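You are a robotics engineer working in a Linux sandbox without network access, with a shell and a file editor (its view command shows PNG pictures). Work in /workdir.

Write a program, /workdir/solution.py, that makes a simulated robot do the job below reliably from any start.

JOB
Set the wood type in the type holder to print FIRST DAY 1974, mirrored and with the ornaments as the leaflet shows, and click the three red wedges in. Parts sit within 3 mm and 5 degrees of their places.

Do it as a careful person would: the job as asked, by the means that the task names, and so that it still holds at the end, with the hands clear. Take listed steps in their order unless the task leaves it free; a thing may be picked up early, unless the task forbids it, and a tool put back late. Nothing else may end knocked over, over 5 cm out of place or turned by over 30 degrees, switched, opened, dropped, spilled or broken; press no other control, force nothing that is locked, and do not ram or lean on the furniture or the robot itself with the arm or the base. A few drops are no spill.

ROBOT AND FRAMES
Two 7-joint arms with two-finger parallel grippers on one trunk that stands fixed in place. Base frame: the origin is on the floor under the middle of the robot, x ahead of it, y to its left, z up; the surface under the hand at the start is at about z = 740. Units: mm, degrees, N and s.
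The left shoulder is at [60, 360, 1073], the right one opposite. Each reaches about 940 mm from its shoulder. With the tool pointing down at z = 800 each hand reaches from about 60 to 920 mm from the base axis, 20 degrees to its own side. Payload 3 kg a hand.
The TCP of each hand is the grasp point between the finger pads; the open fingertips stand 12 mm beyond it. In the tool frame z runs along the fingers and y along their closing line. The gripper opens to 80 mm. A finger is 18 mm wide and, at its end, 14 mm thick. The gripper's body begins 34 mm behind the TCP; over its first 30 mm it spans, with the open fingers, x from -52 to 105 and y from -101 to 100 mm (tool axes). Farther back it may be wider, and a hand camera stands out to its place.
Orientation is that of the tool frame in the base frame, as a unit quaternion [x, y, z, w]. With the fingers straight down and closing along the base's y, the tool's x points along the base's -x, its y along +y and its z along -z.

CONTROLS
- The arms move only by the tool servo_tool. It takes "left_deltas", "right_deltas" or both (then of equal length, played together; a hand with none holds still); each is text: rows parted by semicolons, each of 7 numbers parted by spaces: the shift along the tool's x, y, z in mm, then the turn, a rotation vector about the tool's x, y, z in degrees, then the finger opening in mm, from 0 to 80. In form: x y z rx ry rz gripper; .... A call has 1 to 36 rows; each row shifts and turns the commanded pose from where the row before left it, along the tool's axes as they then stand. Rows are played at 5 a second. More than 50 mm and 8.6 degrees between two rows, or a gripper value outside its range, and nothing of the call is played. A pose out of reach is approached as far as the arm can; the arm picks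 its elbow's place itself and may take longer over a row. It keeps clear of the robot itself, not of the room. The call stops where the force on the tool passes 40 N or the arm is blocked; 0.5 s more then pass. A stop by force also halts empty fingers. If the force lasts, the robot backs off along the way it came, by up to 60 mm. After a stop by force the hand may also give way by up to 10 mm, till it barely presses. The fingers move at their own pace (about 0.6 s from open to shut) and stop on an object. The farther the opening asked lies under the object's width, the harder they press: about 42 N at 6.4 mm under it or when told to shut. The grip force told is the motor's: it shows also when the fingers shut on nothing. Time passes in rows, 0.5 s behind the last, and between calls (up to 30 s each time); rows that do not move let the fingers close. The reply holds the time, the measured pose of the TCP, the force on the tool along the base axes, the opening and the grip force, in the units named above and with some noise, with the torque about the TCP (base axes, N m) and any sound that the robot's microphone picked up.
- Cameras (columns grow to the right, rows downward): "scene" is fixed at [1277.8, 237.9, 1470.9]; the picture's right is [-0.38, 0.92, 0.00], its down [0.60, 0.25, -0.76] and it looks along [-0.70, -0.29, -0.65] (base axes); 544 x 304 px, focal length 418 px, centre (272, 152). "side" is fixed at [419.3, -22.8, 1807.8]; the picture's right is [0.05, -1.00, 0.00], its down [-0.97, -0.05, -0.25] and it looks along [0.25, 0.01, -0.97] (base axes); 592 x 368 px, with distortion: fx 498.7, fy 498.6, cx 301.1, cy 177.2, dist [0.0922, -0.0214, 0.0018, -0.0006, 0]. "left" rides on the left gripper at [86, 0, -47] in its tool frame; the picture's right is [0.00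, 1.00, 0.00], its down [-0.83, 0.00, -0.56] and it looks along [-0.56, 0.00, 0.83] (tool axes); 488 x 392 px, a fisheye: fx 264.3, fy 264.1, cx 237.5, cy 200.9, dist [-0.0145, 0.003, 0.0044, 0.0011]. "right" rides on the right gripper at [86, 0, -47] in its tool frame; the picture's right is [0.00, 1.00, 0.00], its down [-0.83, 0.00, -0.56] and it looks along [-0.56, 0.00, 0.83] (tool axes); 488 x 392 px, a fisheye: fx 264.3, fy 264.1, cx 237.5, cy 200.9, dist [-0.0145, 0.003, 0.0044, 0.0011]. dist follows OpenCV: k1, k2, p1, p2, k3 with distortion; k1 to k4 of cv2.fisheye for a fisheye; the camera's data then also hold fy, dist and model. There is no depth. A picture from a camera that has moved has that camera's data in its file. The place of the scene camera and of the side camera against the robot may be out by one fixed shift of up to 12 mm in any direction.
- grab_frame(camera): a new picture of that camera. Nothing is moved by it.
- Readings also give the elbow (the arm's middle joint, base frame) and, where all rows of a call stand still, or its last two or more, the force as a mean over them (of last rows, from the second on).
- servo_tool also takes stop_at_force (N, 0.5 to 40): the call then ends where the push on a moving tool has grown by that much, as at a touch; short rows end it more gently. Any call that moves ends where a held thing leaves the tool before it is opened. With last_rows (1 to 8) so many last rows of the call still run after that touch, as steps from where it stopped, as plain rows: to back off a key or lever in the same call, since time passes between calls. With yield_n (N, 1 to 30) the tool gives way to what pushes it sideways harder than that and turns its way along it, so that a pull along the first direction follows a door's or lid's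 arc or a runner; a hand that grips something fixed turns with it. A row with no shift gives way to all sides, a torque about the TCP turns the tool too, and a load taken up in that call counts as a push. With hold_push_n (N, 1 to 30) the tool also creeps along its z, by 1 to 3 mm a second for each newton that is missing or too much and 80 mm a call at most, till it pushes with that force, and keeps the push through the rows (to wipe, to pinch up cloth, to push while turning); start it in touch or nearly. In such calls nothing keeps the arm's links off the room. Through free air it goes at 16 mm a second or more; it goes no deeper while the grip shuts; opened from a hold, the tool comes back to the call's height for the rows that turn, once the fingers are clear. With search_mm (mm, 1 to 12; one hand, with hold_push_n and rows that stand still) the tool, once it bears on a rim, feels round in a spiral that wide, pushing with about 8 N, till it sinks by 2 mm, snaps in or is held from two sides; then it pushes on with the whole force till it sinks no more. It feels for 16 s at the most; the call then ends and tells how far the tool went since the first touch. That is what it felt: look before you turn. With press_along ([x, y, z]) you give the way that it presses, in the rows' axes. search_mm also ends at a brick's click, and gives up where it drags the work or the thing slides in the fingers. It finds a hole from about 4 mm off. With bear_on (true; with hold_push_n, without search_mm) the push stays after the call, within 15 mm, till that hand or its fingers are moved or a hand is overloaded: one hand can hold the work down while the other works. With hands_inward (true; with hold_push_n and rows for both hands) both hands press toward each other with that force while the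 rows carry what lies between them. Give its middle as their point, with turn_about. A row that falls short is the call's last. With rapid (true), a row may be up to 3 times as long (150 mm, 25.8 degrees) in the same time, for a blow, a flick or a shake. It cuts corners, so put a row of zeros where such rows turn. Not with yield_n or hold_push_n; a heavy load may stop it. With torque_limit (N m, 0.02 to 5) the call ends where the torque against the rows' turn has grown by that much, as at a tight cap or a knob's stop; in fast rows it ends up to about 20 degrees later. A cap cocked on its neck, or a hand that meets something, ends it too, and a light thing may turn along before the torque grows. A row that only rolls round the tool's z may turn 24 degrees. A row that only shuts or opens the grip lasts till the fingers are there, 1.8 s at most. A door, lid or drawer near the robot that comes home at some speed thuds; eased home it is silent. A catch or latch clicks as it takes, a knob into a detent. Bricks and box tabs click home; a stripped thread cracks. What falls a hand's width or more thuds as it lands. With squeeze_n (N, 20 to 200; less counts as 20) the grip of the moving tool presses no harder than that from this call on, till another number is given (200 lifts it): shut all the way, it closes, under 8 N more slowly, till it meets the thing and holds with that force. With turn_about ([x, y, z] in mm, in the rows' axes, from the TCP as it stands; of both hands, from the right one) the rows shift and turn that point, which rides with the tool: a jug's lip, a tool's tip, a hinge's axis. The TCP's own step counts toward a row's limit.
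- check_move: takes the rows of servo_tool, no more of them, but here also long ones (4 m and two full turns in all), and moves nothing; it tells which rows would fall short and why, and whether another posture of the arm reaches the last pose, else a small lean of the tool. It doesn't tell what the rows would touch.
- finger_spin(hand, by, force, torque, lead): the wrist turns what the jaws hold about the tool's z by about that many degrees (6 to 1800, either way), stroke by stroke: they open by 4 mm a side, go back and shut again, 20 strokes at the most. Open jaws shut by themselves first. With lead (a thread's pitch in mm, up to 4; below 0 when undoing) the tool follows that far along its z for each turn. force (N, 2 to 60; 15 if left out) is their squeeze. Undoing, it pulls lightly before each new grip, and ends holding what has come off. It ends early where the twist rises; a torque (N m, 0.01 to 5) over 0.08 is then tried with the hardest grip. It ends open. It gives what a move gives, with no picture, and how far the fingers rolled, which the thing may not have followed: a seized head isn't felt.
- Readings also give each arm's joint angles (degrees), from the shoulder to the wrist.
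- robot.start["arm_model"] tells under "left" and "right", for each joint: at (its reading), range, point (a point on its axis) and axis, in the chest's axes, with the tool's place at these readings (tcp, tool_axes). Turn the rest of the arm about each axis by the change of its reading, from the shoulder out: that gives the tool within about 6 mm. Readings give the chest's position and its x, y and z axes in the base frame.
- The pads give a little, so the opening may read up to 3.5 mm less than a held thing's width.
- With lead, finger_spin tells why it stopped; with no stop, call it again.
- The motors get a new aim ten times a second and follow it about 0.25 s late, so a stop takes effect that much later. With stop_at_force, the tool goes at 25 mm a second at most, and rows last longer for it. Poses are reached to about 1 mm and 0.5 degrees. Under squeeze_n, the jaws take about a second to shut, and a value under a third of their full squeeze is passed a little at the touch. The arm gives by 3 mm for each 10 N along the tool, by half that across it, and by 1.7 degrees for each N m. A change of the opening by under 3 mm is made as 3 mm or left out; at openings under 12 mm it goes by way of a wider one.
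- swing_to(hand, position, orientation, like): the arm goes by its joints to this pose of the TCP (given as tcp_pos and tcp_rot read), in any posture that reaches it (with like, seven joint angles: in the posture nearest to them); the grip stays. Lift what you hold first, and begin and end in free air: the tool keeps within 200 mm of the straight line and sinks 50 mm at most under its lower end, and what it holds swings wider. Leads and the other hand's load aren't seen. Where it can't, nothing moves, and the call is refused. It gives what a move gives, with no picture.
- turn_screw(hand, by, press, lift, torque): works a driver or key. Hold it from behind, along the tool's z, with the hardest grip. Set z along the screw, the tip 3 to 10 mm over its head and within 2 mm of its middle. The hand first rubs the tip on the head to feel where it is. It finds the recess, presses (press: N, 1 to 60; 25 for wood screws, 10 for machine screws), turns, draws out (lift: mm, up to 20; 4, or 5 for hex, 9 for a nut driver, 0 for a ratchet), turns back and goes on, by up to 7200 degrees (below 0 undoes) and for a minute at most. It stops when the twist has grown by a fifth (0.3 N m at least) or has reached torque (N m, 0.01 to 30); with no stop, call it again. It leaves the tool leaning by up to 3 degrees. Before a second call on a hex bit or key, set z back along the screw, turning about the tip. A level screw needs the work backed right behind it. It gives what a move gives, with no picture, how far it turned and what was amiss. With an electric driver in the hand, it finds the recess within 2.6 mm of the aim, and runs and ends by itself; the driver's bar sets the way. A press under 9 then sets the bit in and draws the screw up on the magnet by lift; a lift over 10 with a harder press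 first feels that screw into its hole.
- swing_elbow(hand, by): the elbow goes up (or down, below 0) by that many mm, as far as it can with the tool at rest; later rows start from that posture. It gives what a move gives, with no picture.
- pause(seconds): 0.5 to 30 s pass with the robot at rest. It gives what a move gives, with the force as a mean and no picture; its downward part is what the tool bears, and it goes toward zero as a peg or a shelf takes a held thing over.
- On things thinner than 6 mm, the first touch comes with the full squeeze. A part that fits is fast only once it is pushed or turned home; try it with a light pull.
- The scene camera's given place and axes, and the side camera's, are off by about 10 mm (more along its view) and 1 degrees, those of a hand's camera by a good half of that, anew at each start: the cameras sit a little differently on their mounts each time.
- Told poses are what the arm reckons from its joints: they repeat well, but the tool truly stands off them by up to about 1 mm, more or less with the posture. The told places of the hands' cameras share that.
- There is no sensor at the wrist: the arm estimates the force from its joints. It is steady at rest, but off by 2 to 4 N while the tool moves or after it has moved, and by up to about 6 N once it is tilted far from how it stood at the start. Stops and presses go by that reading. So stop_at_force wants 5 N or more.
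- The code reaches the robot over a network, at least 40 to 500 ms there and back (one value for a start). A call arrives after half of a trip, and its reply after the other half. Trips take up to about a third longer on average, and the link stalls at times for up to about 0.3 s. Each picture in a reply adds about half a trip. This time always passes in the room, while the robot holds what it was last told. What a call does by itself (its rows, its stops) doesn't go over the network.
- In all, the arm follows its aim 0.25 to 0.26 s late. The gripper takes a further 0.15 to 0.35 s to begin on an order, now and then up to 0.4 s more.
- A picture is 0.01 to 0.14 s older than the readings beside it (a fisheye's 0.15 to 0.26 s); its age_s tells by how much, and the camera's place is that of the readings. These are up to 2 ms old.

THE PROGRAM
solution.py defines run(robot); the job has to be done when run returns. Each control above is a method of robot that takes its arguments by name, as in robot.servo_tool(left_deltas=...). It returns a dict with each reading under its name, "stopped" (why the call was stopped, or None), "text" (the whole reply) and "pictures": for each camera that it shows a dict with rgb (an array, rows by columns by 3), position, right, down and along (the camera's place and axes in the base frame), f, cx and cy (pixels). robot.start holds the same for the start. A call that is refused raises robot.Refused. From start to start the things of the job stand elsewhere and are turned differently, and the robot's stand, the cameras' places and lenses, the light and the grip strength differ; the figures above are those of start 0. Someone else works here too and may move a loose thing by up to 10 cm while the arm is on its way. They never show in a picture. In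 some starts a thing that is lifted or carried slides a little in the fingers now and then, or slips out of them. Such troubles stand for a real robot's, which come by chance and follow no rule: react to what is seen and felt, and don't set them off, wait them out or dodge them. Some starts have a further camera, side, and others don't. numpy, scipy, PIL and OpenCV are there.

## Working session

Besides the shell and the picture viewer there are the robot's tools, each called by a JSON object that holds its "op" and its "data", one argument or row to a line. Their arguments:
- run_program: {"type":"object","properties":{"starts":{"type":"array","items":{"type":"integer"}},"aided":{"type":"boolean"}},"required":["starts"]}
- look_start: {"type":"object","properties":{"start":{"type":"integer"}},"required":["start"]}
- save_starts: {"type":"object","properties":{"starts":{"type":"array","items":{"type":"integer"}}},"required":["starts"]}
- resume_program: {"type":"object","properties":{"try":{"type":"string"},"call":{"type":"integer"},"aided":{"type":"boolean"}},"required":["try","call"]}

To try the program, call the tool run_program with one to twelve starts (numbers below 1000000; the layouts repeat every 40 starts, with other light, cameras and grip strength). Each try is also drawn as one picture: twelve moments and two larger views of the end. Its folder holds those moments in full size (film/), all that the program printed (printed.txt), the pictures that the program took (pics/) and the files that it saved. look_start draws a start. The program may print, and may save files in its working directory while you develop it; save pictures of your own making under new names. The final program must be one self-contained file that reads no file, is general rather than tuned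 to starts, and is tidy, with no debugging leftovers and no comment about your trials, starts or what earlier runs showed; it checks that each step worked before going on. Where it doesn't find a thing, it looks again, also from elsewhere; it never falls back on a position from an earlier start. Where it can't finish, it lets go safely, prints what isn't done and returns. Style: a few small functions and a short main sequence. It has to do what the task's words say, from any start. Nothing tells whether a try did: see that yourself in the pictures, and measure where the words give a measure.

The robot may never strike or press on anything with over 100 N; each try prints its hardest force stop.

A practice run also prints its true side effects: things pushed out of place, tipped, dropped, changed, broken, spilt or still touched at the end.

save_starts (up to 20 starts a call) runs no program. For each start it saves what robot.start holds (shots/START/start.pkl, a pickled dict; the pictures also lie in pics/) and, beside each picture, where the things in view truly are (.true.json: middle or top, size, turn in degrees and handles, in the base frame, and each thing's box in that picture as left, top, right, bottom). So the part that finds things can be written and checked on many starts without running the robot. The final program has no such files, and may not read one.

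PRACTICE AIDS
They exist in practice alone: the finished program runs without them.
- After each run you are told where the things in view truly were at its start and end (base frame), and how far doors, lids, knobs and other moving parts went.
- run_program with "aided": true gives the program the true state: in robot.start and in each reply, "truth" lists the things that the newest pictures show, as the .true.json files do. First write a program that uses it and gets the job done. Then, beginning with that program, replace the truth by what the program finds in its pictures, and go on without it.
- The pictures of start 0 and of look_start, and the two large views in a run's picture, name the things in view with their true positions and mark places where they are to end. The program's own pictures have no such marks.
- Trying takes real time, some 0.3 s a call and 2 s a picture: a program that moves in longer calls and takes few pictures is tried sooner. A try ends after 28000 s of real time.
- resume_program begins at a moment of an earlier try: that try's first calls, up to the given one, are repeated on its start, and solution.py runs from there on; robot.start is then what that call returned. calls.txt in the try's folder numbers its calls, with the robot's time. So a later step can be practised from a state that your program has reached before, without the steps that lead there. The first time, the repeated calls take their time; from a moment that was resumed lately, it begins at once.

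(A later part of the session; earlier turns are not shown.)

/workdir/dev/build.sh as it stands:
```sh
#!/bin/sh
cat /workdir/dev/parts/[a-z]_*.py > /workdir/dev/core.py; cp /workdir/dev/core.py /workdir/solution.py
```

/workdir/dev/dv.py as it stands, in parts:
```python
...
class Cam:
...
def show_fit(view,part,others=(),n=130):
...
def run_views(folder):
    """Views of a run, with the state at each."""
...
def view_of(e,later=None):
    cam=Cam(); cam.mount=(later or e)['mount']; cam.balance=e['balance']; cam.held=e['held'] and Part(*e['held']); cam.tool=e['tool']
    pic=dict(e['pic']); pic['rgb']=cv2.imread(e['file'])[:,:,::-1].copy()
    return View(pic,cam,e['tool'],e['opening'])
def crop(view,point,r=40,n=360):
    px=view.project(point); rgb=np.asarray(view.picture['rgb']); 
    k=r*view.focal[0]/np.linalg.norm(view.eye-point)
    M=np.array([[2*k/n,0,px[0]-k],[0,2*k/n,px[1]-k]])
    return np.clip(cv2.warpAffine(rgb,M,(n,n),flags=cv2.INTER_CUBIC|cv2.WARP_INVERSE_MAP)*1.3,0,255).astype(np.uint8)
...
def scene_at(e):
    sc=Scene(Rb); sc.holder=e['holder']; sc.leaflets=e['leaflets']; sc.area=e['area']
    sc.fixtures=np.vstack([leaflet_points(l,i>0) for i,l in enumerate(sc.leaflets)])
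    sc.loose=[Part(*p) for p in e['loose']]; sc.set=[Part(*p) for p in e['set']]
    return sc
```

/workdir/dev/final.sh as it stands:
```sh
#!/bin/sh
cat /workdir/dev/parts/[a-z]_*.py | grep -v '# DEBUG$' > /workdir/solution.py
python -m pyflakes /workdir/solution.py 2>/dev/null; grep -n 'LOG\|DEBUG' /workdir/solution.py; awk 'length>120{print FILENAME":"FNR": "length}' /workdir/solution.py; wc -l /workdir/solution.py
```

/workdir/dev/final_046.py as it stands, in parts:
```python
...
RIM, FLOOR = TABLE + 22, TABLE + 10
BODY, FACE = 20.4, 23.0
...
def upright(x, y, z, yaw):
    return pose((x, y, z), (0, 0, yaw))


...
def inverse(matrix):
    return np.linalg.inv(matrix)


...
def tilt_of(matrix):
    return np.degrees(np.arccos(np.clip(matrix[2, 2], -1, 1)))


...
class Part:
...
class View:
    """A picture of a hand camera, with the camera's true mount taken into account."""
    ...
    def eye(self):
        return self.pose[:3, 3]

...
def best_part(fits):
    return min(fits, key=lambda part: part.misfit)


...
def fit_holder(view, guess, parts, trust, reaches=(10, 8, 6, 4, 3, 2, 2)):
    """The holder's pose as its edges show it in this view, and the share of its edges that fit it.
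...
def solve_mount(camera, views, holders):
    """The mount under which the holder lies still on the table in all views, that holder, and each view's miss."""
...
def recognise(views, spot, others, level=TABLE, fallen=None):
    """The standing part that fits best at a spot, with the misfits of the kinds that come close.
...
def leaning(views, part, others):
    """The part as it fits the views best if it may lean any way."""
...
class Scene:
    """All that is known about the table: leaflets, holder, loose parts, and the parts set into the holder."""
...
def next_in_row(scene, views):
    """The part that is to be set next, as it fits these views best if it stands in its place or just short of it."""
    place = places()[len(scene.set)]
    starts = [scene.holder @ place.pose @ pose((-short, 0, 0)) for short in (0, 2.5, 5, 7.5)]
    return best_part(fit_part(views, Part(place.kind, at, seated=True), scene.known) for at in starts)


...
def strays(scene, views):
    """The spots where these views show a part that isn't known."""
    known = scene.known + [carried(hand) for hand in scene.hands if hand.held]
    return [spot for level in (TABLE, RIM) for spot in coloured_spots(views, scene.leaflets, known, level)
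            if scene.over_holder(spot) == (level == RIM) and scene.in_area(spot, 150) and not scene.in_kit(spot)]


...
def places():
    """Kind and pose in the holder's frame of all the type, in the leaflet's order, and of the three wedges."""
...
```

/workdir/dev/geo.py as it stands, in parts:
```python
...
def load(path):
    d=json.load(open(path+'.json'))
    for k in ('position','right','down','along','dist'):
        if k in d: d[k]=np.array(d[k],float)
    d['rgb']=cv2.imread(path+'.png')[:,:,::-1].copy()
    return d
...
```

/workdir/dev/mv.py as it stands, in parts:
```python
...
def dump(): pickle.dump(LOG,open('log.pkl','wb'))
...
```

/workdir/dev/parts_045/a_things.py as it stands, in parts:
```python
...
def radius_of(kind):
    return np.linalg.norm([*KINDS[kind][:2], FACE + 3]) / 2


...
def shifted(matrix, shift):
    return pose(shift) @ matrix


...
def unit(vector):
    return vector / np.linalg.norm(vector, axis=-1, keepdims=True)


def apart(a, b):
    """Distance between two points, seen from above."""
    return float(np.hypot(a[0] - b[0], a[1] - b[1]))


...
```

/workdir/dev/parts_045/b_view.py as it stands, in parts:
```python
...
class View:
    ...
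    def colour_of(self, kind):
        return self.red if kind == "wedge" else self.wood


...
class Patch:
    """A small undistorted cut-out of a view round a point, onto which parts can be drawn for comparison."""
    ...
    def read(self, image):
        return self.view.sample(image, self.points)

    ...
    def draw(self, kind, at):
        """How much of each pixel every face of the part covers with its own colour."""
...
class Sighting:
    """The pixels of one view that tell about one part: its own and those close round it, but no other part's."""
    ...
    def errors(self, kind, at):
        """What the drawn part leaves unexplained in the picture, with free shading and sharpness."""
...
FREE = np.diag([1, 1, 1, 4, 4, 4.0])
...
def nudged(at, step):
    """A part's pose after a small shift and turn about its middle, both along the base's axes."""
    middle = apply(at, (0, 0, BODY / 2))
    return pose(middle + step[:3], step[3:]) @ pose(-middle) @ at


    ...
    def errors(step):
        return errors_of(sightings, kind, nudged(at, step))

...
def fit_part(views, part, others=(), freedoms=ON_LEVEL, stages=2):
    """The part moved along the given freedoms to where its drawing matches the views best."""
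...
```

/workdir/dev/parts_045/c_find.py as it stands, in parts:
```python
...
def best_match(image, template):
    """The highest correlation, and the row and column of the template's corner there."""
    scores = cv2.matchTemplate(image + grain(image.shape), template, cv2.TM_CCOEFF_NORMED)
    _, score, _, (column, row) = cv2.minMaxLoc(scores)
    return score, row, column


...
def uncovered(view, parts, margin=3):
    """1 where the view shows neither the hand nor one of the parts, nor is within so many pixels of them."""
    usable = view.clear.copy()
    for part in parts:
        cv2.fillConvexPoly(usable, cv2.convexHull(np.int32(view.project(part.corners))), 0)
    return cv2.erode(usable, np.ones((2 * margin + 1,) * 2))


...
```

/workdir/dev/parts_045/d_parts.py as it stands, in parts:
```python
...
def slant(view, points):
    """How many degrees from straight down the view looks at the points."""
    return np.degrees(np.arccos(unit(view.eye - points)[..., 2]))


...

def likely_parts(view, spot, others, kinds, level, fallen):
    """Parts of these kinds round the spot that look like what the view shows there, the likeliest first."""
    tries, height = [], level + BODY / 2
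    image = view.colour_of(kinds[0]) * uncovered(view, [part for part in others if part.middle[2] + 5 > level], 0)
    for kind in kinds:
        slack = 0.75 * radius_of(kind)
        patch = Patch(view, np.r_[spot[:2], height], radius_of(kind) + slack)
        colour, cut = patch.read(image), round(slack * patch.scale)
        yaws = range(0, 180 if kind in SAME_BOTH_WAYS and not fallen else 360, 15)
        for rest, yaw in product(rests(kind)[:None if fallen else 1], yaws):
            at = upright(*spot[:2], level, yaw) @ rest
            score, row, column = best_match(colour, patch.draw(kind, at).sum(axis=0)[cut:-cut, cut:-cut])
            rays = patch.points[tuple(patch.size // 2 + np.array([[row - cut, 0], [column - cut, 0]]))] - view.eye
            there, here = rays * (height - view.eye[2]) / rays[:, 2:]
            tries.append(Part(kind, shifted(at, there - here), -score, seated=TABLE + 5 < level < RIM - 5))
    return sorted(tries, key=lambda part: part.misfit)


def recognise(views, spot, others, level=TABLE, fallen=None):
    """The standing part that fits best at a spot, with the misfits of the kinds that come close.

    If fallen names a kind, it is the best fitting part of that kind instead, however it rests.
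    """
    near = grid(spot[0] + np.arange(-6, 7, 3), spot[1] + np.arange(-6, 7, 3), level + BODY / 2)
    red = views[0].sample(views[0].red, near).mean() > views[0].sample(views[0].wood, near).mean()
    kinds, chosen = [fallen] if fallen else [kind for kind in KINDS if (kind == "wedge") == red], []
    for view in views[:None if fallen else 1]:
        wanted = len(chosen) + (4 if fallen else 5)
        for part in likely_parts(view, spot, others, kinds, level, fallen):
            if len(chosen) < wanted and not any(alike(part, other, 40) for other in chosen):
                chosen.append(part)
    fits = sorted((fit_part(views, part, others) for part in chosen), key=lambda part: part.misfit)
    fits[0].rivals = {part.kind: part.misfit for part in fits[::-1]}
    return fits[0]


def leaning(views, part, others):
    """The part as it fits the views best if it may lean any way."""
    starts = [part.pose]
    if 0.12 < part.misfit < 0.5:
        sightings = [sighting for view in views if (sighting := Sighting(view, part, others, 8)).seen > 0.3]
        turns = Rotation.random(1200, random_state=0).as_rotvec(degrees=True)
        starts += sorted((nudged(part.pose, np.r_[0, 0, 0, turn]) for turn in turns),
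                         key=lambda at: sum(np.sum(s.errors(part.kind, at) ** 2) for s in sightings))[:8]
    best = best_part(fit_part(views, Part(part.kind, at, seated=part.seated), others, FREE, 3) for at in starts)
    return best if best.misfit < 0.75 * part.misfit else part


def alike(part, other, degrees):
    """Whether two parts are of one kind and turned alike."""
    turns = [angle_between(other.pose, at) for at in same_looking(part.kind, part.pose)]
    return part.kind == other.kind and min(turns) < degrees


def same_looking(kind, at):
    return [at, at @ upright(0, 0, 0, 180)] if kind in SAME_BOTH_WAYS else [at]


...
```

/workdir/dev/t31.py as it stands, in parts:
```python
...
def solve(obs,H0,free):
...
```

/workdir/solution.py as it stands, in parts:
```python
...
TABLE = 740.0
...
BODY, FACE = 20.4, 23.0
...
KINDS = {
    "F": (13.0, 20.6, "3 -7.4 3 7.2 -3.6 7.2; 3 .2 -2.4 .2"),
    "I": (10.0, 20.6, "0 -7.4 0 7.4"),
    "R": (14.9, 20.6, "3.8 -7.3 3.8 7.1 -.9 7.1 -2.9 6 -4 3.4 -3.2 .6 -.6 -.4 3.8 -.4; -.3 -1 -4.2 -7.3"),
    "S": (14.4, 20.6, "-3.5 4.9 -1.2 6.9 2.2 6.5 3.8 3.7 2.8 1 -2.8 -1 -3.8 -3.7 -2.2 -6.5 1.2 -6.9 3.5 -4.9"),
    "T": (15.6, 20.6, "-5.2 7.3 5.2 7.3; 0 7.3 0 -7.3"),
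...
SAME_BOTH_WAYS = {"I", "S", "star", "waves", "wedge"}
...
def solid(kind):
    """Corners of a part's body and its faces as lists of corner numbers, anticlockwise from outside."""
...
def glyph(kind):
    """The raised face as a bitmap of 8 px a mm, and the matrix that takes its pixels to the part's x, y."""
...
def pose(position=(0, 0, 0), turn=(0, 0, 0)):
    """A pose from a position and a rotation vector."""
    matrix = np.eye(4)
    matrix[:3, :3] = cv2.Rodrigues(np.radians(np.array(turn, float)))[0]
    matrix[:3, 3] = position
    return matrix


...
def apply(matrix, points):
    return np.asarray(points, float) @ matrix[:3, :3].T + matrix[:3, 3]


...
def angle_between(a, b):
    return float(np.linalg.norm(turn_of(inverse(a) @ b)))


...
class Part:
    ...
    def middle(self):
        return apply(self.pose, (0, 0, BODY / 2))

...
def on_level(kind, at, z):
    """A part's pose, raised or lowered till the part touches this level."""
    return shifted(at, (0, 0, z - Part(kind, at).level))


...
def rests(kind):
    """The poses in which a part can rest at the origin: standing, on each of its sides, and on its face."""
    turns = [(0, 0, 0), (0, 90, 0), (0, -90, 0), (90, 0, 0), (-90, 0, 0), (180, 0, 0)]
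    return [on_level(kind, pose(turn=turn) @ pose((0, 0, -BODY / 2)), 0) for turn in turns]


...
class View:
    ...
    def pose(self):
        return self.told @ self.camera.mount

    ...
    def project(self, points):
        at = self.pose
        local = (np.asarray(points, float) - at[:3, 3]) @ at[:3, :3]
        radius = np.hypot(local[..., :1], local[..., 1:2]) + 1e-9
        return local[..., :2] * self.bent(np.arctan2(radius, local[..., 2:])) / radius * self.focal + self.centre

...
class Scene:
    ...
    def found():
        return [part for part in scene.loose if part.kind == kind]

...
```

```bash
cd /workdir/dev; sh build.sh >/dev/null; cp final_046.py /tmp/x.py; cat > raw2.py <<'EOF'
from dv import *
def cp(j):
    T=np.eye(4); u,_,v=np.linalg.svd(np.array([j[a] for a in ('right','down','along')],float).T); T[:3,:3]=u@v; T[:3,3]=j['position']; return T
NOM=cp(dict(right=[0,1,0],down=[-0.829,0,-0.559],along=[-0.559,0,0.829],position=[86,0,-47]))
class RawRun:
    def __init__(s,folder,holder,upto=80):
        s.d='/workdir/runs/'+folder; s.cams={h:Cam() for h in ('left','right')}
        for c in s.cams.values(): c.held=None
        s.files={int(os.path.basename(p).split('_')[0]):p for p in glob.glob(s.d+'/pics/*.png') if p.endswith(('_left.png','_right.png'))}
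        s.holder=holder
        for h,c in s.cams.items():
            ns=[n for n in sorted(s.files) if 0<n<upto and s.files[n].endswith(h+'.png')]
            vs=[s.view(n) for n in ns][-7:]
            fits=[(v,*fit_holder(v,holder,[],0.01)) for v in vs]; fits=[f for f in fits if f[2]>.85]
            c.mount,s.holder,m=solve_mount(c,[f[0] for f in fits],[f[1] for f in fits]); print(h,len(fits),m)
    def view(s,n,opening=80):
        p=s.files[n]; pic=json.load(open(p[:-3]+'json')); pic['rgb']=cv2.imread(p)[:,:,::-1].copy()
        return View(pic,s.cams['left' if p.endswith('left.png') else 'right'],cp(pic)@inverse(NOM),opening)
EOF
cat > t96.py <<'EOF'
from raw2 import *
r=RawRun('047_start1040',upright(708,3,RIM,-91))
sc=Scene(Rb); sc.holder=r.holder; sc.set=[Part(p.kind,p.pose) for p in places()[:3]]
sc.area=cv2.convexHull(np.float32([(400,-400),(900,-400),(900,400),(400,400)]))
vs=[r.view(n) for n in (168,170,172)]
print('strays',strays(sc,[r.view(162),r.view(164)]),strays(sc,vs))
ims=[]
for spot in [np.array([708,-31,775.]),*strays(sc,[r.view(162),r.view(164)])[:1]]:
    t=time.time()
    fits=[recognise(vs,spot,sc.known,level,'S') for level in (FLOOR,RIM,FLOOR+FACE)]+[next_in_row(sc,vs)]
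    for f in fits: print(f.middle,tilt_of(f.pose),f.misfit)
    b=leaning(vs,best_part(fits),sc.known); print('lean',b.middle,tilt_of(b.pose),b.misfit,time.time()-t)
    ims+=[show_fit(v,b,sc.known) for v in vs]
pickle.dump((r.holder,),open('/tmp/h.pkl','wb'))
cv2.imwrite('/workdir/view/a.png',np.hstack(ims)[:,:,::-1])
EOF
python t96.py; sh final.sh
```

```text
left 7 [0.32 0.55 0.62 0.35 0.62 0.4  0.6 ]
right 7 [0.41 0.88 0.69 0.35 0.52 0.56 0.47]
strays [array([980.,  14., 753.]), array([674., 158., 753.]), array([800., 126., 753.]), array([774., 198., 753.]), array([ 774., -158.,  753.]), array([672., 214., 753.]), array([718., 186., 753.]), array([928.,  30., 753.]), array([964., -22., 753.]), array([ 924., -242.,  753.]), array([742., 142., 753.]), array([ 896., -150.,  753.]), array([ 890., -190.,  753.]), array([ 892., -222.,  753.]), array([ 560., -176.,  753.]), array([912.,  -6., 753.]), array([ 784., -218.,  753.]), array([ 700., -262.,  753.]), array([ 730., -192.,  753.]), array([902., -32., 753.]), array([972., 180., 753.]), array([936., 178., 753.]), array([ 670., -156.,  753.]), array([ 862., -218.,  753.]), array([960., 212., 753.]), array([898., 130., 753.]), array([930., 150., 753.]), array([960., 138., 753.]), array([ 928., -106.,  753.]), array([ 732., -102.,  753.]), array([ 684., -102.,  753.]), array([846., 118., 753.]), array([708., -24., 775.])] [array([666., 156., 753.]), array([ 778., -160.,  753.]), array([742., 142., 753.]), array([800., 126., 753.]), array([714., 174., 753.]), array([ 666., -156.,  753.]), array([908., -30., 753.]), array([ 734., -190.,  753.]), array([704., -30., 775.])]
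[706.16 -29.41 760.3 ] 90.0 0.26983064756330116
[705.19 -27.49 769.2 ] 90.0 0.2567474870701332
[698.84 -31.51 780.2 ] 90.0 0.31668104575921524
[741.25 -12.93 760.2 ] 0.0 3.301520238417835
lean [705.19 -27.49 769.2 ] 90.0 0.2567474870701332 49.089576959609985
[1015.66   15.77  760.2 ] 8.537736462515939e-07 0.30028421497215707
[963.38 -11.55 769.2 ] 90.0 0.3550256121281446
[948.36  15.09 783.2 ] 8.537736462515939e-07 0.34452943822239857
[741.25 -12.93 760.2 ] 0.0 3.301520238417835
lean [1015.66   15.77  760.2 ] 8.537736462515939e-07 0.30028421497215707 10.073583841323853
1806 /workdir/solution.py
```

View /workdir/view/a.png

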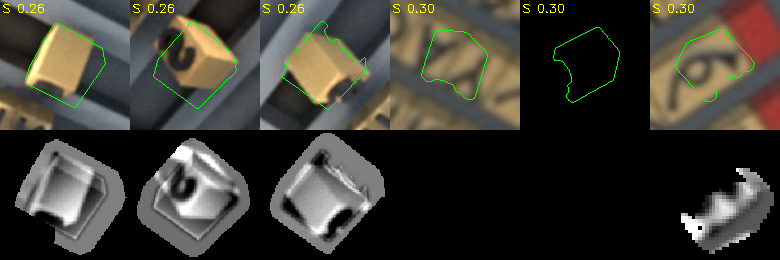

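```bash
cd /workdir/dev; nproc; cat > t97.py <<'EOF'
from raw2 import *
r=RawRun('047_start1040',upright(708,3,RIM,-91))
sc=Scene(Rb); sc.holder=r.holder; sc.set=[Part(p.kind,p.pose) for p in places()[:3]]
vs=[r.view(n) for n in (168,170,172)]
others=sc.known
t=time.time()
part=recognise(vs,np.array([708,-24,775.]),others,RIM,'S'); print(part.middle,part.misfit,time.time()-t); t=time.time()
sightings = [sighting for view in vs if (sighting := Sighting(view, part, others, 8)).seen > 0.3]
turns = Rotation.random(1200, random_state=0).as_rotvec(degrees=True)
starts = sorted((nudged(part.pose, np.r_[0, 0, 0, turn]) for turn in turns),
                         key=lambda at: sum(np.sum(s.errors(part.kind, at) ** 2) for s in sightings))[:8]
print(time.time()-t); t=time.time()
for at in starts:
    f=fit_part(vs,Part('S',at),others,FREE,3); print(f.middle,tilt_of(f.pose),f.misfit)
print(time.time()-t); t=time.time()
def matcher(view,part,others):
    patch=Patch(view,part.middle,radius_of(part.kind)+7)
    colour=patch.read(view.colour_of(part.kind)*uncovered(view,others,0)); cut=round(7*patch.scale)
    def match(at):
        score,row,column=best_match(colour,patch.draw(part.kind,at).sum(axis=0)[cut:-cut,cut:-cut])
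        ray=unit(patch.points[patch.size//2+row-cut,patch.size//2+column-cut]-view.eye)
        return score,np.eye(3)-np.outer(ray,ray)
    return match
ms=[matcher(v,part,others) for v in vs]; tries=[]
for turn in turns:
    at=nudged(part.pose,np.r_[0,0,0,turn]); res=[m(at) for m in ms]
    A=sum(x[1] for x in res)+.01*np.eye(3); b=sum(x[1]@(v.eye-part.middle) for x,v in zip(res,vs))
    tries.append((-sum(x[0] for x in res)/3,shifted(at,np.linalg.solve(A,b))))
tries.sort(key=lambda x:x[0]); print(time.time()-t); t=time.time()
fs=[]
for s,at in tries[:12]:
    f=fit_part(vs,Part('S',at),others,FREE,3); print('%.3f'%s,Part('S',at).middle,f.middle,tilt_of(f.pose),f.misfit); fs.append(f)
b=best_part(fs); pickle.dump(b.pose,open('/tmp/s1040.pkl','wb'))
cv2.imwrite('/workdir/view/a.png',np.hstack([show_fit(v,b,others) for v in vs])[:,:,::-1])
EOF
python t97.py
```

```text
2
left 7 [0.32 0.55 0.62 0.35 0.62 0.4  0.6 ]
right 7 [0.41 0.88 0.69 0.35 0.52 0.56 0.47]
[705.31 -27.52 769.2 ] 0.2579400858376032 5.566934823989868
11.356531620025635
[705.22 -27.75 767.98] 124.92417319953701 0.23824163560549458
[705.15 -27.61 768.01] 60.162503032155264 0.23537761334649124
[706.15 -27.74 766.32] 126.09041619404682 0.20296283120966052
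[706.13 -27.88 766.03] 125.82302549836349 0.2037737811936781
[705.24 -27.67 767.94] 59.84880867882591 0.2349985343577731
[705.74 -27.98 767.06] 121.95167360899157 0.2311506720204028
[706.14 -27.52 766.69] 126.50157665275611 0.2041922480803812
[706.16 -27.83 765.93] 87.72770631361962 0.20367496440391405
9.524173498153687
13.21761178970337
-0.917 [707.25 -30.23 766.51] [707.31 -29.75 765.83] 49.933165291113674 0.10833482940339101
-0.912 [707.61 -29.98 767.1 ] [707.31 -29.75 765.68] 48.437633232163556 0.10791406023317243
-0.909 [707.16 -30.27 767.06] [707.34 -29.74 765.75] 49.19834288748724 0.10863548471229066
-0.902 [707.72 -29.92 767.41] [707.29 -29.74 765.66] 48.69064396482306 0.10799921702340674
-0.856 [706.67 -29.96 765.98] [707.75 -29.69 766.04] 142.04535883243554 0.13987894872969725
-0.852 [705.95 -30.16 764.87] [707.31 -29.74 765.75] 49.68536590946545 0.10840892287837937
-0.843 [705.87 -30.21 765.37] [707.74 -29.69 766.06] 142.09116784515723 0.14022785305586505
-0.839 [706.79 -29.89 766.31] [707.82 -29.7  766.07] 128.85895398554442 0.13466536921528605
-0.835 [706.73 -30.12 766.41] [707.79 -29.67 766.16] 141.87099822994156 0.1399968870383619
-0.829 [707.05 -29.93 764.97] [707.27 -29.74 765.73] 50.22220651521231 0.10883209842151176
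-0.828 [705.94 -29.76 764.71] [707.74 -29.68 766.09] 142.16313796771135 0.13921732096226633
-0.827 [706.63 -30.77 768.11] [706.49 -30.32 767.58] 54.66100180060043 0.27150023764962256
```

View /workdir/view/a.png

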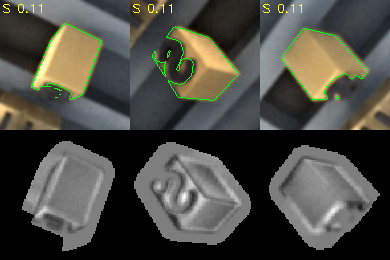

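```bash
cd /workdir/dev; grep -ln "def likely_parts" parts/*.py; python - <<'EOF'
import glob
p=[f for f in glob.glob('parts/*.py') if 'def likely_parts' in open(f).read()][0]
t=open(p).read()
a=t.index('def likely_parts'); b=t.index('def recognise')
print(t[a:b]); a=t.index('def leaning'); b=t.index('def alike'); print(t[a:b])
EOF
```

```text
parts/d_parts.py
def likely_parts(view, spot, others, kinds, level, fallen):
    """Parts of these kinds round the spot that look like what the view shows there, the likeliest first."""
    tries, height = [], level + BODY / 2
    image = view.colour_of(kinds[0]) * uncovered(view, [part for part in others if part.middle[2] + 5 > level], 0)
    for kind in kinds:
        slack = 0.75 * radius_of(kind)
        patch = Patch(view, np.r_[spot[:2], height], radius_of(kind) + slack)
        colour, cut = patch.read(image), round(slack * patch.scale)
        yaws = range(0, 180 if kind in SAME_BOTH_WAYS and not fallen else 360, 15)
        for rest, yaw in product(rests(kind)[:None if fallen else 1], yaws):
            at = upright(*spot[:2], level, yaw) @ rest
            score, row, column = best_match(colour, patch.draw(kind, at).sum(axis=0)[cut:-cut, cut:-cut])
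            rays = patch.points[tuple(patch.size // 2 + np.array([[row - cut, 0], [column - cut, 0]]))] - view.eye
            there, here = rays * (height - view.eye[2]) / rays[:, 2:]
            tries.append(Part(kind, shifted(at, there - here), -score, seated=TABLE + 5 < level < RIM - 5))
    return sorted(tries, key=lambda part: part.misfit)



def leaning(views, part, others):
    """The part as it fits the views best if it may lean any way."""
    starts = [part.pose]
    if 0.12 < part.misfit < 0.5:
        sightings = [sighting for view in views if (sighting := Sighting(view, part, others, 8)).seen > 0.3]
        turns = Rotation.random(1200, random_state=0).as_rotvec(degrees=True)
        starts += sorted((nudged(part.pose, np.r_[0, 0, 0, turn]) for turn in turns),
                         key=lambda at: sum(np.sum(s.errors(part.kind, at) ** 2) for s in sightings))[:8]
    best = best_part(fit_part(views, Part(part.kind, at, seated=part.seated), others, FREE, 3) for at in starts)
    return best if best.misfit < 0.75 * part.misfit else part
```

```bash
cd /workdir/dev; cp -r parts parts_047; cp /workdir/solution.py final_047.py; python - <<'EOF'
p='parts/d_parts.py'
t=open(p).read()
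a=t.index('def likely_parts'); b=t.index('def recognise')
t=t[:a]+'''class Search:
    """Looks in one view for a part of one kind that rests on a level, round a point."""

    def __init__(self, view, kind, point, level, others):
        slack = 0.75 * radius_of(kind)
        self.kind, self.point, self.patch = kind, point, Patch(view, point, radius_of(kind) + slack)
        hiding = [other for other in others if other.middle[2] + 5 > level]
        self.colour = self.patch.read(view.colour_of(kind) * uncovered(view, hiding, 0))
        self.cut = round(slack * self.patch.scale)

    def match(self, at):
        """How well the part matches at best if it may shift from this pose, and the ray onto which the point shifts."""
        patch, cut = self.patch, self.cut
        score, row, column = best_match(self.colour, patch.draw(self.kind, at).sum(axis=0)[cut:-cut, cut:-cut])
        return score, unit(unit(self.point - patch.eye) + patch.points[row, column] - patch.points[cut, cut])


def likely_parts(view, spot, others, kinds, level, fallen):
    """Parts of these kinds round the spot that look like what the view shows there, the likeliest first."""
    tries, point = [], np.r_[spot[:2], level + BODY / 2]
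    for kind in kinds:
        search = Search(view, kind, point, level, others)
        yaws = range(0, 180 if kind in SAME_BOTH_WAYS and not fallen else 360, 15)
        for rest, yaw in product(rests(kind)[:None if fallen else 1], yaws):
            at = upright(*spot[:2], level, yaw) @ rest
            score, ray = search.match(at)
            there = view.eye + ray * (point[2] - view.eye[2]) / ray[2]
            tries.append(Part(kind, shifted(at, there - point), -score, seated=TABLE + 5 < level < RIM - 5))
    return sorted(tries, key=lambda part: part.misfit)


'''+t[b:]
a=t.index('def leaning'); b=t.index('def alike')
t=t[:a]+'''def crossing(searches, at):
    """How badly a part that is turned like this matches in all the searches, and its pose where their rays cross."""
    scores, rays = zip(*(search.match(at) for search in searches))
    across = [np.eye(3) - np.outer(ray, ray) for ray in rays]
    pull = sum(matrix @ (search.patch.eye - search.point) for matrix, search in zip(across, searches))
    return -sum(scores), shifted(at, np.linalg.solve(sum(across) + 0.01 * np.eye(3), pull))


def leaning(views, part, others):
    """The part as it fits the views best if it may lean any way."""
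    starts = [part.pose]
    if 0.12 < part.misfit < 0.5:
        searches = [Search(view, part.kind, part.middle, part.level, others) for view in views]
        turns = Rotation.random(1200, random_state=0).as_rotvec(degrees=True)
        tries = [crossing(searches, nudged(part.pose, np.r_[0, 0, 0, turn])) for turn in turns]
        starts += [at for _, at in sorted(tries, key=lambda found: found[0])[:12]]
    best = best_part(fit_part(views, Part(part.kind, at, seated=part.seated), others, FREE, 3) for at in starts)
    return best if best.misfit < 0.75 * part.misfit else part


'''+t[b:]
open(p,'w').write(t)
EOF
sh build.sh >/dev/null; sh final.sh
cat > t98.py <<'EOF'
from raw2 import *
import copy, importlib.util
spec=importlib.util.spec_from_file_location('old','/workdir/dev/final_047.py'); OLD=importlib.util.module_from_spec(spec); sys.modules['old']=OLD; spec.loader.exec_module(OLD)
r=RawRun('047_start1040',upright(708,3,RIM,-91))
sc=Scene(Rb); sc.holder=r.holder; sc.set=[Part(p.kind,p.pose) for p in places()[:3]]
def paint(v,part,rng,light):
    k=4; rgb=cv2.resize(v.picture['rgb'],None,fx=k,fy=k,interpolation=cv2.INTER_CUBIC)
    def px(p): return np.int32((v.project(p)*k+(k-1)/2)*16)
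    cs,fs=solid(part.kind); cs=apply(part.pose,cs); base=np.array((200,45,45) if part.kind=='wedge' else (205,165,100))
    for f in fs:
        n=unit(np.cross(cs[f[1]]-cs[f[0]],cs[f[2]]-cs[f[1]]))
        if n@(v.eye-cs[f[0]])>0: cv2.fillConvexPoly(rgb,px(cs[f]),(base*(.5+.5*max(n@light,0))).tolist(),shift=4)
    if part.kind!='wedge' and apply(inverse(part.pose),v.eye)[2]>BODY:
        bm,to=glyph(part.kind); ys,xs=np.nonzero(bm); xy=(np.c_[xs,ys,np.ones(len(xs))]@to.T)[:,:2]
        for z in np.linspace(BODY,FACE,14):
            q=px(apply(part.pose,np.c_[xy,np.full(len(xy),z)]))//16; rgb[np.clip(q[:,1],0,rgb.shape[0]-1),np.clip(q[:,0],0,rgb.shape[1]-1)]=(42,40,40)
    small=cv2.GaussianBlur(cv2.resize(rgb,v.picture['rgb'].shape[1::-1],interpolation=cv2.INTER_AREA),(0,0),.6)
    pic=dict(v.picture); pic['rgb']=np.uint8(np.clip(small+rng.normal(0,2.5,small.shape),0,255))
    w=View(pic,v.camera,v.tool); w.told=w.told@pose(rng.normal(0,.3,3)); return w
def judge(vs,spot,kind):
    t=time.time()
    first=best_part([recognise(vs,spot,sc.known,level,kind) for level in (FLOOR,RIM,FLOOR+FACE)])
    return first,leaning(vs,first,sc.known),OLD.leaning(vs,first,sc.known),time.time()-t
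seed=int(sys.argv[1]); rng=np.random.default_rng(seed)
if seed==0:
    f,b,o,t=judge([r.view(n) for n in (168,170,172)],np.array([708,-24,775.]),'S'); print('real',f.misfit,b.misfit,o.misfit,b.middle,tilt_of(b.pose))
base=[r.view(n) for n in (143,145,148)]
kinds=[k for k in KINDS if k not in('E','L','2')]
for i in range(int(sys.argv[2])):
    kind=kinds[(seed*8+i)%len(kinds)]
    at=pose(turn=Rotation.random(random_state=rng.integers(1e6)).as_rotvec(degrees=True))@pose((0,0,-BODY/2))
    at=on_level(kind,shifted(at,apply(sc.holder,(rng.uniform(0,55),rng.uniform(-12,3),0))),rng.uniform(FLOOR+2,RIM)); true=Part(kind,at)
    light=unit(np.r_[rng.normal(0,.6,2),1]); vs=[paint(v,true,rng,light) for v in base]
    f,b,o,t=judge(vs,true.middle+np.r_[rng.normal(0,4,2),0],kind)
    def err(b): return '%.2f %4.1fmm %3.0fdeg'%(b.misfit,np.linalg.norm(b.middle-true.middle),min(angle_between(a,b.pose) for a in same_looking(kind,at)))
    print('%-5s tilt %3.0f first %.2f | new'%(kind,tilt_of(at),f.misfit),err(b),'| old',err(o),flush=True)
EOF
(OMP_NUM_THREADS=1 timeout 570 python t98.py 0 8 > /tmp/a0.txt 2>&1 &  OMP_NUM_THREADS=1 timeout 570 python t98.py 1 8 > /tmp/a1.txt 2>&1; wait); tail -n +3 /tmp/a0.txt /tmp/a1.txt
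```

```text
1827 /workdir/solution.py
==> /tmp/a0.txt <==
real 0.2580378898737399 0.10796741531838544 0.2580378898737399 [707.25 -29.74 765.75] 50.37764606189277
F     tilt  37 first 0.31 | new 0.08  0.4mm   0deg | old 0.22  0.9mm 177deg
I     tilt 149 first 0.26 | new 0.04  0.6mm   0deg | old 0.04  0.5mm  90deg
R     tilt 130 first 0.27 | new 0.07  0.3mm   1deg | old 0.07  0.3mm   1deg
S     tilt  24 first 0.35 | new 0.05  0.8mm   0deg | old 0.05  0.7mm   0deg
T     tilt 107 first 0.23 | new 0.05  0.6mm   1deg | old 0.05  0.7mm  90deg
D     tilt  37 first 0.36 | new 0.08  0.3mm   1deg | old 0.36  3.9mm  56deg

==> /tmp/a1.txt <==
1     tilt  70 first 0.22 | new 0.07  0.4mm   0deg | old 0.08  0.3mm 180deg
9     tilt 104 first 0.24 | new 0.05  0.9mm  90deg | old 0.05  0.9mm  90deg
7     tilt 136 first 0.27 | new 0.04  0.2mm 180deg | old 0.04  0.2mm  90deg
4     tilt  94 first 0.23 | new 0.06  0.2mm   0deg | old 0.06  0.2mm   0deg
star  tilt  52 first 0.26 | new 0.07  0.7mm   1deg | old 0.07  0.6mm   1deg
horn  tilt 138 first 0.26 | new 0.06  0.2mm 180deg | old 0.06  0.3mm   0deg
waves tilt 141 first 0.29 | new 0.06  0.5mm   1deg | old 0.06  0.6mm   1deg
```

```bash
cd /workdir/dev; sh build.sh; cat rep.sh; cat exp/chaos.py | head -60
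```

```text
#!/bin/sh
cd /workdir/runs
for d in $1_*; do echo "== $d"; grep -h " seat " $d/debug.txt | sed 's/.*seat \([^ ]*\) \[ *\([^ ]*\) .*/\1:\2/' | tr '\n' ' '; echo
grep -h "slid to" $d/debug.txt | awk '{printf "%s/%s ",$4,$6}'; echo
grep -h "SETBACK\|RIM\|SHORT\|examined\|put down\|final\|DRAG\|UNTWIST\|DROP" $d/debug.txt | cut -c1-110 | head -${2:-25}; grep -c "heard: snap" $d/debug.txt; tail -1 $d/debug.txt | cut -c1-6; done; date

MODE=MODE_
_aim,_run,_done=aim_at,run,set()
def aim_at(scene,hand,place):
    n=len(scene.set); rng=scene.rng
    if n not in _done and rng.random()<P_:
        _done.add(n)
        over=MODE=='holder' or (MODE=='mix' and rng.random()<.5)
        for _ in range(50):
            hd=hand.heading(hand.tool)+rng.uniform(-40,40)
            if over: t=pointing(apply(scene.holder,(rng.uniform(-90,90),rng.uniform(-58,58),TRAVEL-RIM)),hd)
            else:
                spots=free_spots(scene,scene.obstacles()); s=spots[rng.integers(len(spots))]
                t=pointing((s[0],s[1],TRAVEL+10),hd,*([rng.choice([-55,45]),0] if rng.random()<.5 else [0,rng.choice([-42,42])]))
                if lowest(t,30)<TABLE+42: t=shifted(t,(0,0,TABLE+42-lowest(t,30)))
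            if hand.leeway(t)>25 and clearance(t,40,scene.fixtures)>15: break
        travel(scene,hand,t)
        held,hand.held=hand.held,None
        hand.set_fingers(hand.width+8); hand.set_fingers(0); hand.held=held
        r=hand.robot.grab_frame(camera='scene'); c=carried(hand).middle
        LOG.say('DROP',place.kind,'holder' if over else 'table',c,apply(inverse(scene.holder),c))
        raise Setback('dropped')
    return _aim(scene,hand,place)
def run(robot):
    Scene.rng=np.random.default_rng(int(sum(robot.start['left_tcp_pos']))+SEED_)
    _run(robot)
```

{"op": "run_program", "data": {
  "starts": [1040]
}}

```text
start 1040: the program ran to its end; ended at 1563 s after 472 calls; force stops 0; side effects: none; picture: runs/048_start1040/film.png
truly, at the start (base frame, mm): type holder middle [708.0, 3.0, 751.0], turned -91.0 degrees; letter f type middle [584.0, 51.0, 752.0], turned -4.0 degrees; letter i type middle [475.0, 44.0, 752.0], turned -118.0 degrees; letter r type middle [745.0, 303.0, 752.0], turned 5.0 degrees; letter s type middle [566.0, -271.0, 752.0], turned -5.0 degrees; letter t type middle [803.0, 129.0, 752.0], turned -130.0 degrees; letter d type middle [660.0, -381.0, 752.0], turned -9.0 degrees; letter a type middle [777.0, -339.0, 752.0], turned -36.0 degrees; letter y type middle [718.0, 192.0, 752.0], turned -141.0 degrees; post horn type middle [870.0, -339.0, 752.0], turned -11.0 degrees; star type middle [658.0, 370.0, 752.0], turned -152.0 degrees; figure one type middle [729.0, -192.0, 752.0], turned 69.0 degrees; figure nine type middle [669.0, 217.0, 752.0], turned 168.0 degrees; figure seven type middle [775.0, 202.0, 752.0], turned 65.0 degrees; figure four type middle [742.0, 147.0, 752.0], turned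 -80.0 degrees; star type middle [667.0, 162.0, 752.0], turned -108.0 degrees
truly, at the end (base frame, mm): type holder middle [708.0, 3.0, 751.0], turned -91.0 degrees; letter f type middle [741.0, -55.0, 762.0], turned -90.0 degrees; letter i type middle [741.0, -44.0, 762.0], turned -90.0 degrees; letter r type middle [741.0, -31.0, 762.0], turned -90.0 degrees; letter s type middle [742.0, -17.0, 762.0], turned 90.0 degrees; letter t type middle [742.0, -1.0, 762.0], turned -90.0 degrees; letter d type middle [708.0, -59.0, 762.0], turned -91.0 degrees; letter a type middle [708.0, -43.0, 762.0], turned -91.0 degrees; letter y type middle [718.0, 192.0, 752.0], turned -141.0 degrees; post horn type middle [870.0, -339.0, 752.0], turned -11.0 degrees; star type middle [658.0, 370.0, 752.0], turned -152.0 degrees; figure one type middle [729.0, -192.0, 752.0], turned 69.0 degrees; figure nine type middle [669.0, 217.0, 752.0], turned 168.0 degrees; figure seven type middle [775.0, 202.0, 752.0], turned 65.0 degrees; figure four type middle [742.0, 147.0, 752.0], turned -80.0 degrees; star type middle [667.0, 162.0, 752.0], turned -108.0 degrees
While setting the F: the F isn't as it was seen before.
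While setting the T: there is no room for this grip.
While setting the Y: there is no room for this grip.
While setting the Y: the Y isn't as it was seen before.
While setting the Y: the Y isn't as it was seen before.
While setting the Y: the Y isn't as it was seen before.
While setting the Y: the Y isn't as it was seen before.
While setting the Y: the Y isn't as it was seen before.
While setting the Y: the Y isn't as it was seen before.
While setting the Y: the Y isn't as it was seen before.
While setting the Y: the Y isn't as it was seen before.
While setting the Y: the Y isn't as it was seen before.
While setting the Y: the Y isn't as it was seen before.
While setting the Y: the Y isn't as it was seen before.
While setting the Y: the Y isn't as it was seen before.
While setting the Y: the Y isn't as it was seen before.
While setting the Y: the Y isn't as it was seen before.
While setting the Y: the Y isn't as it was seen before.
While setting the Y: the Y isn't as it was seen before.
While setting the Y: the Y isn't as it was seen before.
While setting the Y: the Y isn't as it was seen before.
While setting the Y: the Y isn't as it was seen before.
Not done: setting the Y has failed. Still to be set: ['Y', 'horn', 'star', '1', '9', '7', '4', 'star', 'waves', 'wedge', 'wedge', 'wedge']
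```

```bash
cd /workdir/runs/048_start1040; n=$(grep -n "no room for this grip" debug.txt | tail -1 | cut -d: -f1); sed -n "$((n-10)),$((n+40))p" debug.txt | grep -v "  move" | cut -c1-150; grep -n "def look_closely" -A24 /workdir/dev/parts/*.py | grep DEBUG | cut -c1-160
```

```text
 819 view 62 right elbow [304.9, -173.1, 1179.8]
 819 holder [707.4    3.9  761.59] yaw -90.90 tilt [0.01 0.05] share 0.95
 820 seat A [-0.71 -0.13 -0.  ] yaw 0.32 misfit 0.16
 820 approach Y left Grip(heading=0, pitch=0, roll=0, depth=4.2, ahead=0.0, aside=0.0)
 830 view 63 left elbow [337.9, 337.9, 1243.2]
 833 note Y [718.82 192.81 750.2 ] yaw -141.7 up 1.00 misfit 0.15
 837 note F [726.74 171.73 750.2 ] yaw -133.0 up 1.00 misfit 0.18
 837 SETBACK there is no room for this grip
 837 approach Y left Grip(heading=90, pitch=18, roll=0, depth=5, ahead=-3, aside=0.0)
 844 view 64 left elbow [318.0, 339.8, 1271.9]
 847 note I [718.12 193.84 750.2 ] yaw 60.8 up 1.00 misfit 0.25
 847 SETBACK the Y isn't as it was seen before
 851 view 65 left elbow [276.0, 285.0, 1306.0]
 854 view 66 left elbow [301.1, 321.9, 1290.0]
 854 holder [709.53   3.32 762.29] yaw -90.37 tilt [ 0.03 -0.01] share 1.00
 859 view 67 left elbow [325.9, 266.9, 1238.1]
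 863 view 68 left elbow [319.1, 306.8, 1265.0]
 868 view 69 left elbow [307.9, 239.9, 1248.0]
 881 examined Y [717.88 192.48 750.2 ] yaw -141.8 up 1.00 misfit 0.15
 909 note Y [718.05 192.15 748.94] yaw -141.5 up 1.00 misfit 0.11
 909 approach Y left Grip(heading=90, pitch=18, roll=0, depth=5, ahead=-3, aside=0.0)
 937 view 70 left elbow [319.1, 347.0, 1271.9]
 939 note I [719.49 192.08 748.47] yaw 62.1 up 1.00 misfit 0.24
 939 SETBACK the Y isn't as it was seen before
 945 view 71 left elbow [278.0, 294.1, 1308.1]
 949 view 72 left elbow [302.1, 329.1, 1290.0]
 950 holder [709.54   3.17 762.34] yaw -90.37 tilt [ 0.06 -0.02] share 1.00
 956 view 73 left elbow [327.2, 274.0, 1239.9]
 962 view 74 left elbow [322.0, 315.0, 1263.0]
 969 view 75 left elbow [309.0, 246.0, 1250.8]
 981 examined Y [717.68 192.34 750.2 ] yaw -141.3 up 1.00 misfit 0.17
1009 note Y [717.92 192.05 748.7 ] yaw -141.2 up 1.00 misfit 0.11
1009 approach Y left Grip(heading=90, pitch=18, roll=0, depth=5, ahead=-3, aside=0.0)
1029 view 76 left elbow [321.2, 357.9, 1269.0]
1032 note I [720.83 191.41 748.16] yaw 62.0 up 1.00 misfit 0.24
```

```bash
cd /workdir/dev; cat > t99.py <<'EOF'
from dv import *
E={e['n']:e for e in run_views('/workdir/runs/048_start1040')}
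ims=[]
for n in (63,64,70):
    e=E[n]; v=view_of(e); sc=scene_at(e)
    ims.append(crop(v,np.array([722,185,752.]),55,330))
    print(n,'slant',slant(v,np.array([718,192,750.])),[(p.kind,p.middle.round().tolist()) for p in sc.loose if apart(p.middle,(718,192))<80])
cv2.imwrite('/workdir/view/a.png',np.hstack(ims)[:,:,::-1])
EOF
python t99.py; grep -n "note F\|SETBACK the F\|approach F\|examined F" /workdir/runs/048_start1040/debug.txt | cut -c1-140 | head -20; grep "note " /workdir/runs/048_start1040/debug.txt | head -34 | cut -c1-80
```

```text
63 slant 40.95834027100666 [('Y', [718.0, 192.0, 750.0]), ('star', [668.0, 161.0, 750.0]), ('4', [742.0, 147.0, 750.0]), ('7', [775.0, 202.0, 750.0]), ('9', [669.0, 216.0, 750.0])]
64 slant 57.85532253505049 [('star', [668.0, 161.0, 750.0]), ('4', [742.0, 147.0, 750.0]), ('7', [775.0, 202.0, 750.0]), ('9', [669.0, 216.0, 750.0]), ('Y', [719.0, 193.0, 750.0]), ('F', [727.0, 172.0, 750.0])]
70 slant 57.36017115941698 [('star', [668.0, 161.0, 750.0]), ('4', [742.0, 147.0, 750.0]), ('7', [775.0, 202.0, 750.0]), ('9', [669.0, 216.0, 750.0]), ('F', [727.0, 172.0, 750.0]), ('Y', [718.0, 192.0, 749.0])]
100: 134 note F [584.91  51.32 750.2 ] yaw -1.1 up 1.00 misfit 0.15
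112: 156 approach F right Grip(heading=180, pitch=0, roll=0, depth=4.2, ahead=3.0, aside=0.0)
117: 188 SETBACK the F isn't as it was seen before
131: 233 examined F [599.85 150.02 750.2 ] yaw -1.4 up 1.00 misfit 0.15
132: 267 note F [599.85 150.02 750.2 ] yaw -1.4 up 1.00 misfit 0.15
133: 268 approach F right Grip(heading=180, pitch=0, roll=0, depth=4.2, ahead=3.0, aside=0.0)
137: 289 note F [599.14 150.14 750.2 ] yaw -0.8 up 1.00 misfit 0.13
359: 837 note F [726.74 171.73 750.2 ] yaw -133.0 up 1.00 misfit 0.18
  94 note wedge [ 773.48 -153.03  750.2 ] yaw -160.5 up 1.00 misfit 0.06
  95 note wedge [ 561.77 -175.55  750.2 ] yaw -42.4 up 1.00 misfit 0.05
  95 note wedge [ 431.77 -305.57  750.2 ] yaw 83.0 up 1.00 misfit 0.05
  98 note T [802.15 128.61 750.2 ] yaw -130.8 up 1.00 misfit 0.09
 101 note Y [717.93 191.62 750.2 ] yaw -141.1 up 1.00 misfit 0.14
 104 note star [667.69 161.29 750.2 ] yaw 72.2 up 1.00 misfit 0.13
 107 note star [658.68 370.08 750.2 ] yaw 28.1 up 1.00 misfit 0.14
 109 note horn [ 870.01 -337.69  750.2 ] yaw -9.6 up 1.00 misfit 0.15
 111 note L [665.14 269.62 750.2 ] yaw 87.4 up 1.00 misfit 0.12
 114 note 4 [741.56 146.75 750.2 ] yaw -78.6 up 1.00 misfit 0.16
 118 note waves [ 706.69 -278.89  750.2 ] yaw 32.6 up 1.00 misfit 0.20
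 120 note 2 [ 784.76 -223.83  750.2 ] yaw -84.8 up 1.00 misfit 0.14
 123 note 7 [774.99 201.85 750.2 ] yaw 66.0 up 1.00 misfit 0.11
 126 note A [ 776.31 -337.32  750.2 ] yaw -35.2 up 1.00 misfit 0.12
 128 note 1 [ 729.66 -191.01  750.2 ] yaw 69.1 up 1.00 misfit 0.15
 131 note 9 [669.39 215.95 750.2 ] yaw 166.9 up 1.00 misfit 0.18
 134 note F [584.91  51.32 750.2 ] yaw -1.1 up 1.00 misfit 0.15
 137 note D [ 660.69 -379.8   750.2 ] yaw -9.1 up 1.00 misfit 0.19
 139 note R [745.42 302.73 750.2 ] yaw 4.6 up 1.00 misfit 0.16
 142 note I [474.    44.86 750.2 ] yaw 62.8 up 1.00 misfit 0.13
 145 note T [ 664.74 -160.32  750.2 ] yaw -88.0 up 1.00 misfit 0.23
 148 note S [ 566.38 -270.11  750.2 ] yaw -3.9 up 1.00 misfit 0.16
 149 note horn [1038.36 -286.95  750.2 ] yaw -120.0 up 1.00 misfit 9.00
 150 note L [ 500.35 -580.25  750.2 ] yaw 18.7 up 1.00 misfit 0.33
 151 note L [ 891.04 -213.49  750.2 ] yaw 83.2 up 1.00 misfit 0.29
 153 note horn [ 939.23 -207.14  750.2 ] yaw -1.9 up 1.00 misfit 0.40
 155 note T [ 486.07 -458.23  750.2 ] yaw 95.3 up 1.00 misfit 0.39
 156 note horn [913.3  421.14 750.2 ] yaw 165.0 up 1.00 misfit 9.00
 188 note waves [611.8  28.  750.2] yaw 45.0 up 1.00 misfit 9.00
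 267 note F [599.85 150.02 750.2 ] yaw -1.4 up 1.00 misfit 0.15
 289 note F [599.14 150.14 750.2 ] yaw -0.8 up 1.00 misfit 0.13
 293 note L [664.95 143.65 750.2 ] yaw -92.5 up 1.00 misfit 0.27
 326 note I [473.71  45.05 750.2 ] yaw 62.1 up 1.00 misfit 0.07
 362 note R [744.16 302.96 750.2 ] yaw 6.2 up 1.00 misfit 0.12
```

View /workdir/view/a.png

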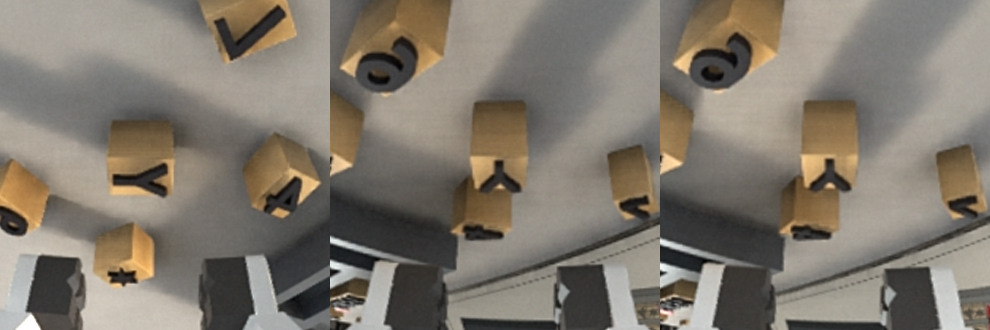

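```bash
cd /workdir/dev; cat > t100.py <<'EOF'
from dv import *
E={e['n']:e for e in run_views('/workdir/runs/048_start1040')}
e=E[63]; v=view_of(e); sc=scene_at(E[64]); ph=sc.loose.pop()
print(ph.kind,ph.middle,[s for s in strays(sc,[v]) if apart(s,(718,192))<70])
ims=[show_fit(v,p,[o for o in sc.known if o is not p],200) for p in [ph]+[p for p in sc.loose if p.kind in 'Y4']]
s=Sighting(v,ph,sc.known); print('seen',s.seen,s.colour[s.used].std(),s.colour[s.used].max(), s.used.sum())
ims.append(np.vstack([np.dstack([cv2.resize(np.uint8(np.clip(x,0,255)),(200,200),interpolation=cv2.INTER_NEAREST)]*3) for x in (s.colour*2,s.colour*2*s.used+40*s.used)]))
cv2.imwrite('/workdir/view/a.png',np.hstack(ims)[:,:,::-1])
EOF
python t100.py; sed -n '/SETBACK there is no room/{x;p;x;q};h' /workdir/runs/048_start1040/debug.txt | cut -c1-120; grep -h "no room for this" /workdir/runs/04[0-7]*/printed.txt | wc -l
```

```text
F [726.74 171.73 750.2 ] [array([728., 176., 753.])]
seen 0.9202151501568803 4.3179026 16.00949 3173
 540 note L [742.22 134.35 750.2 ] yaw -162.4 up 1.00 misfit 0.33
1
```

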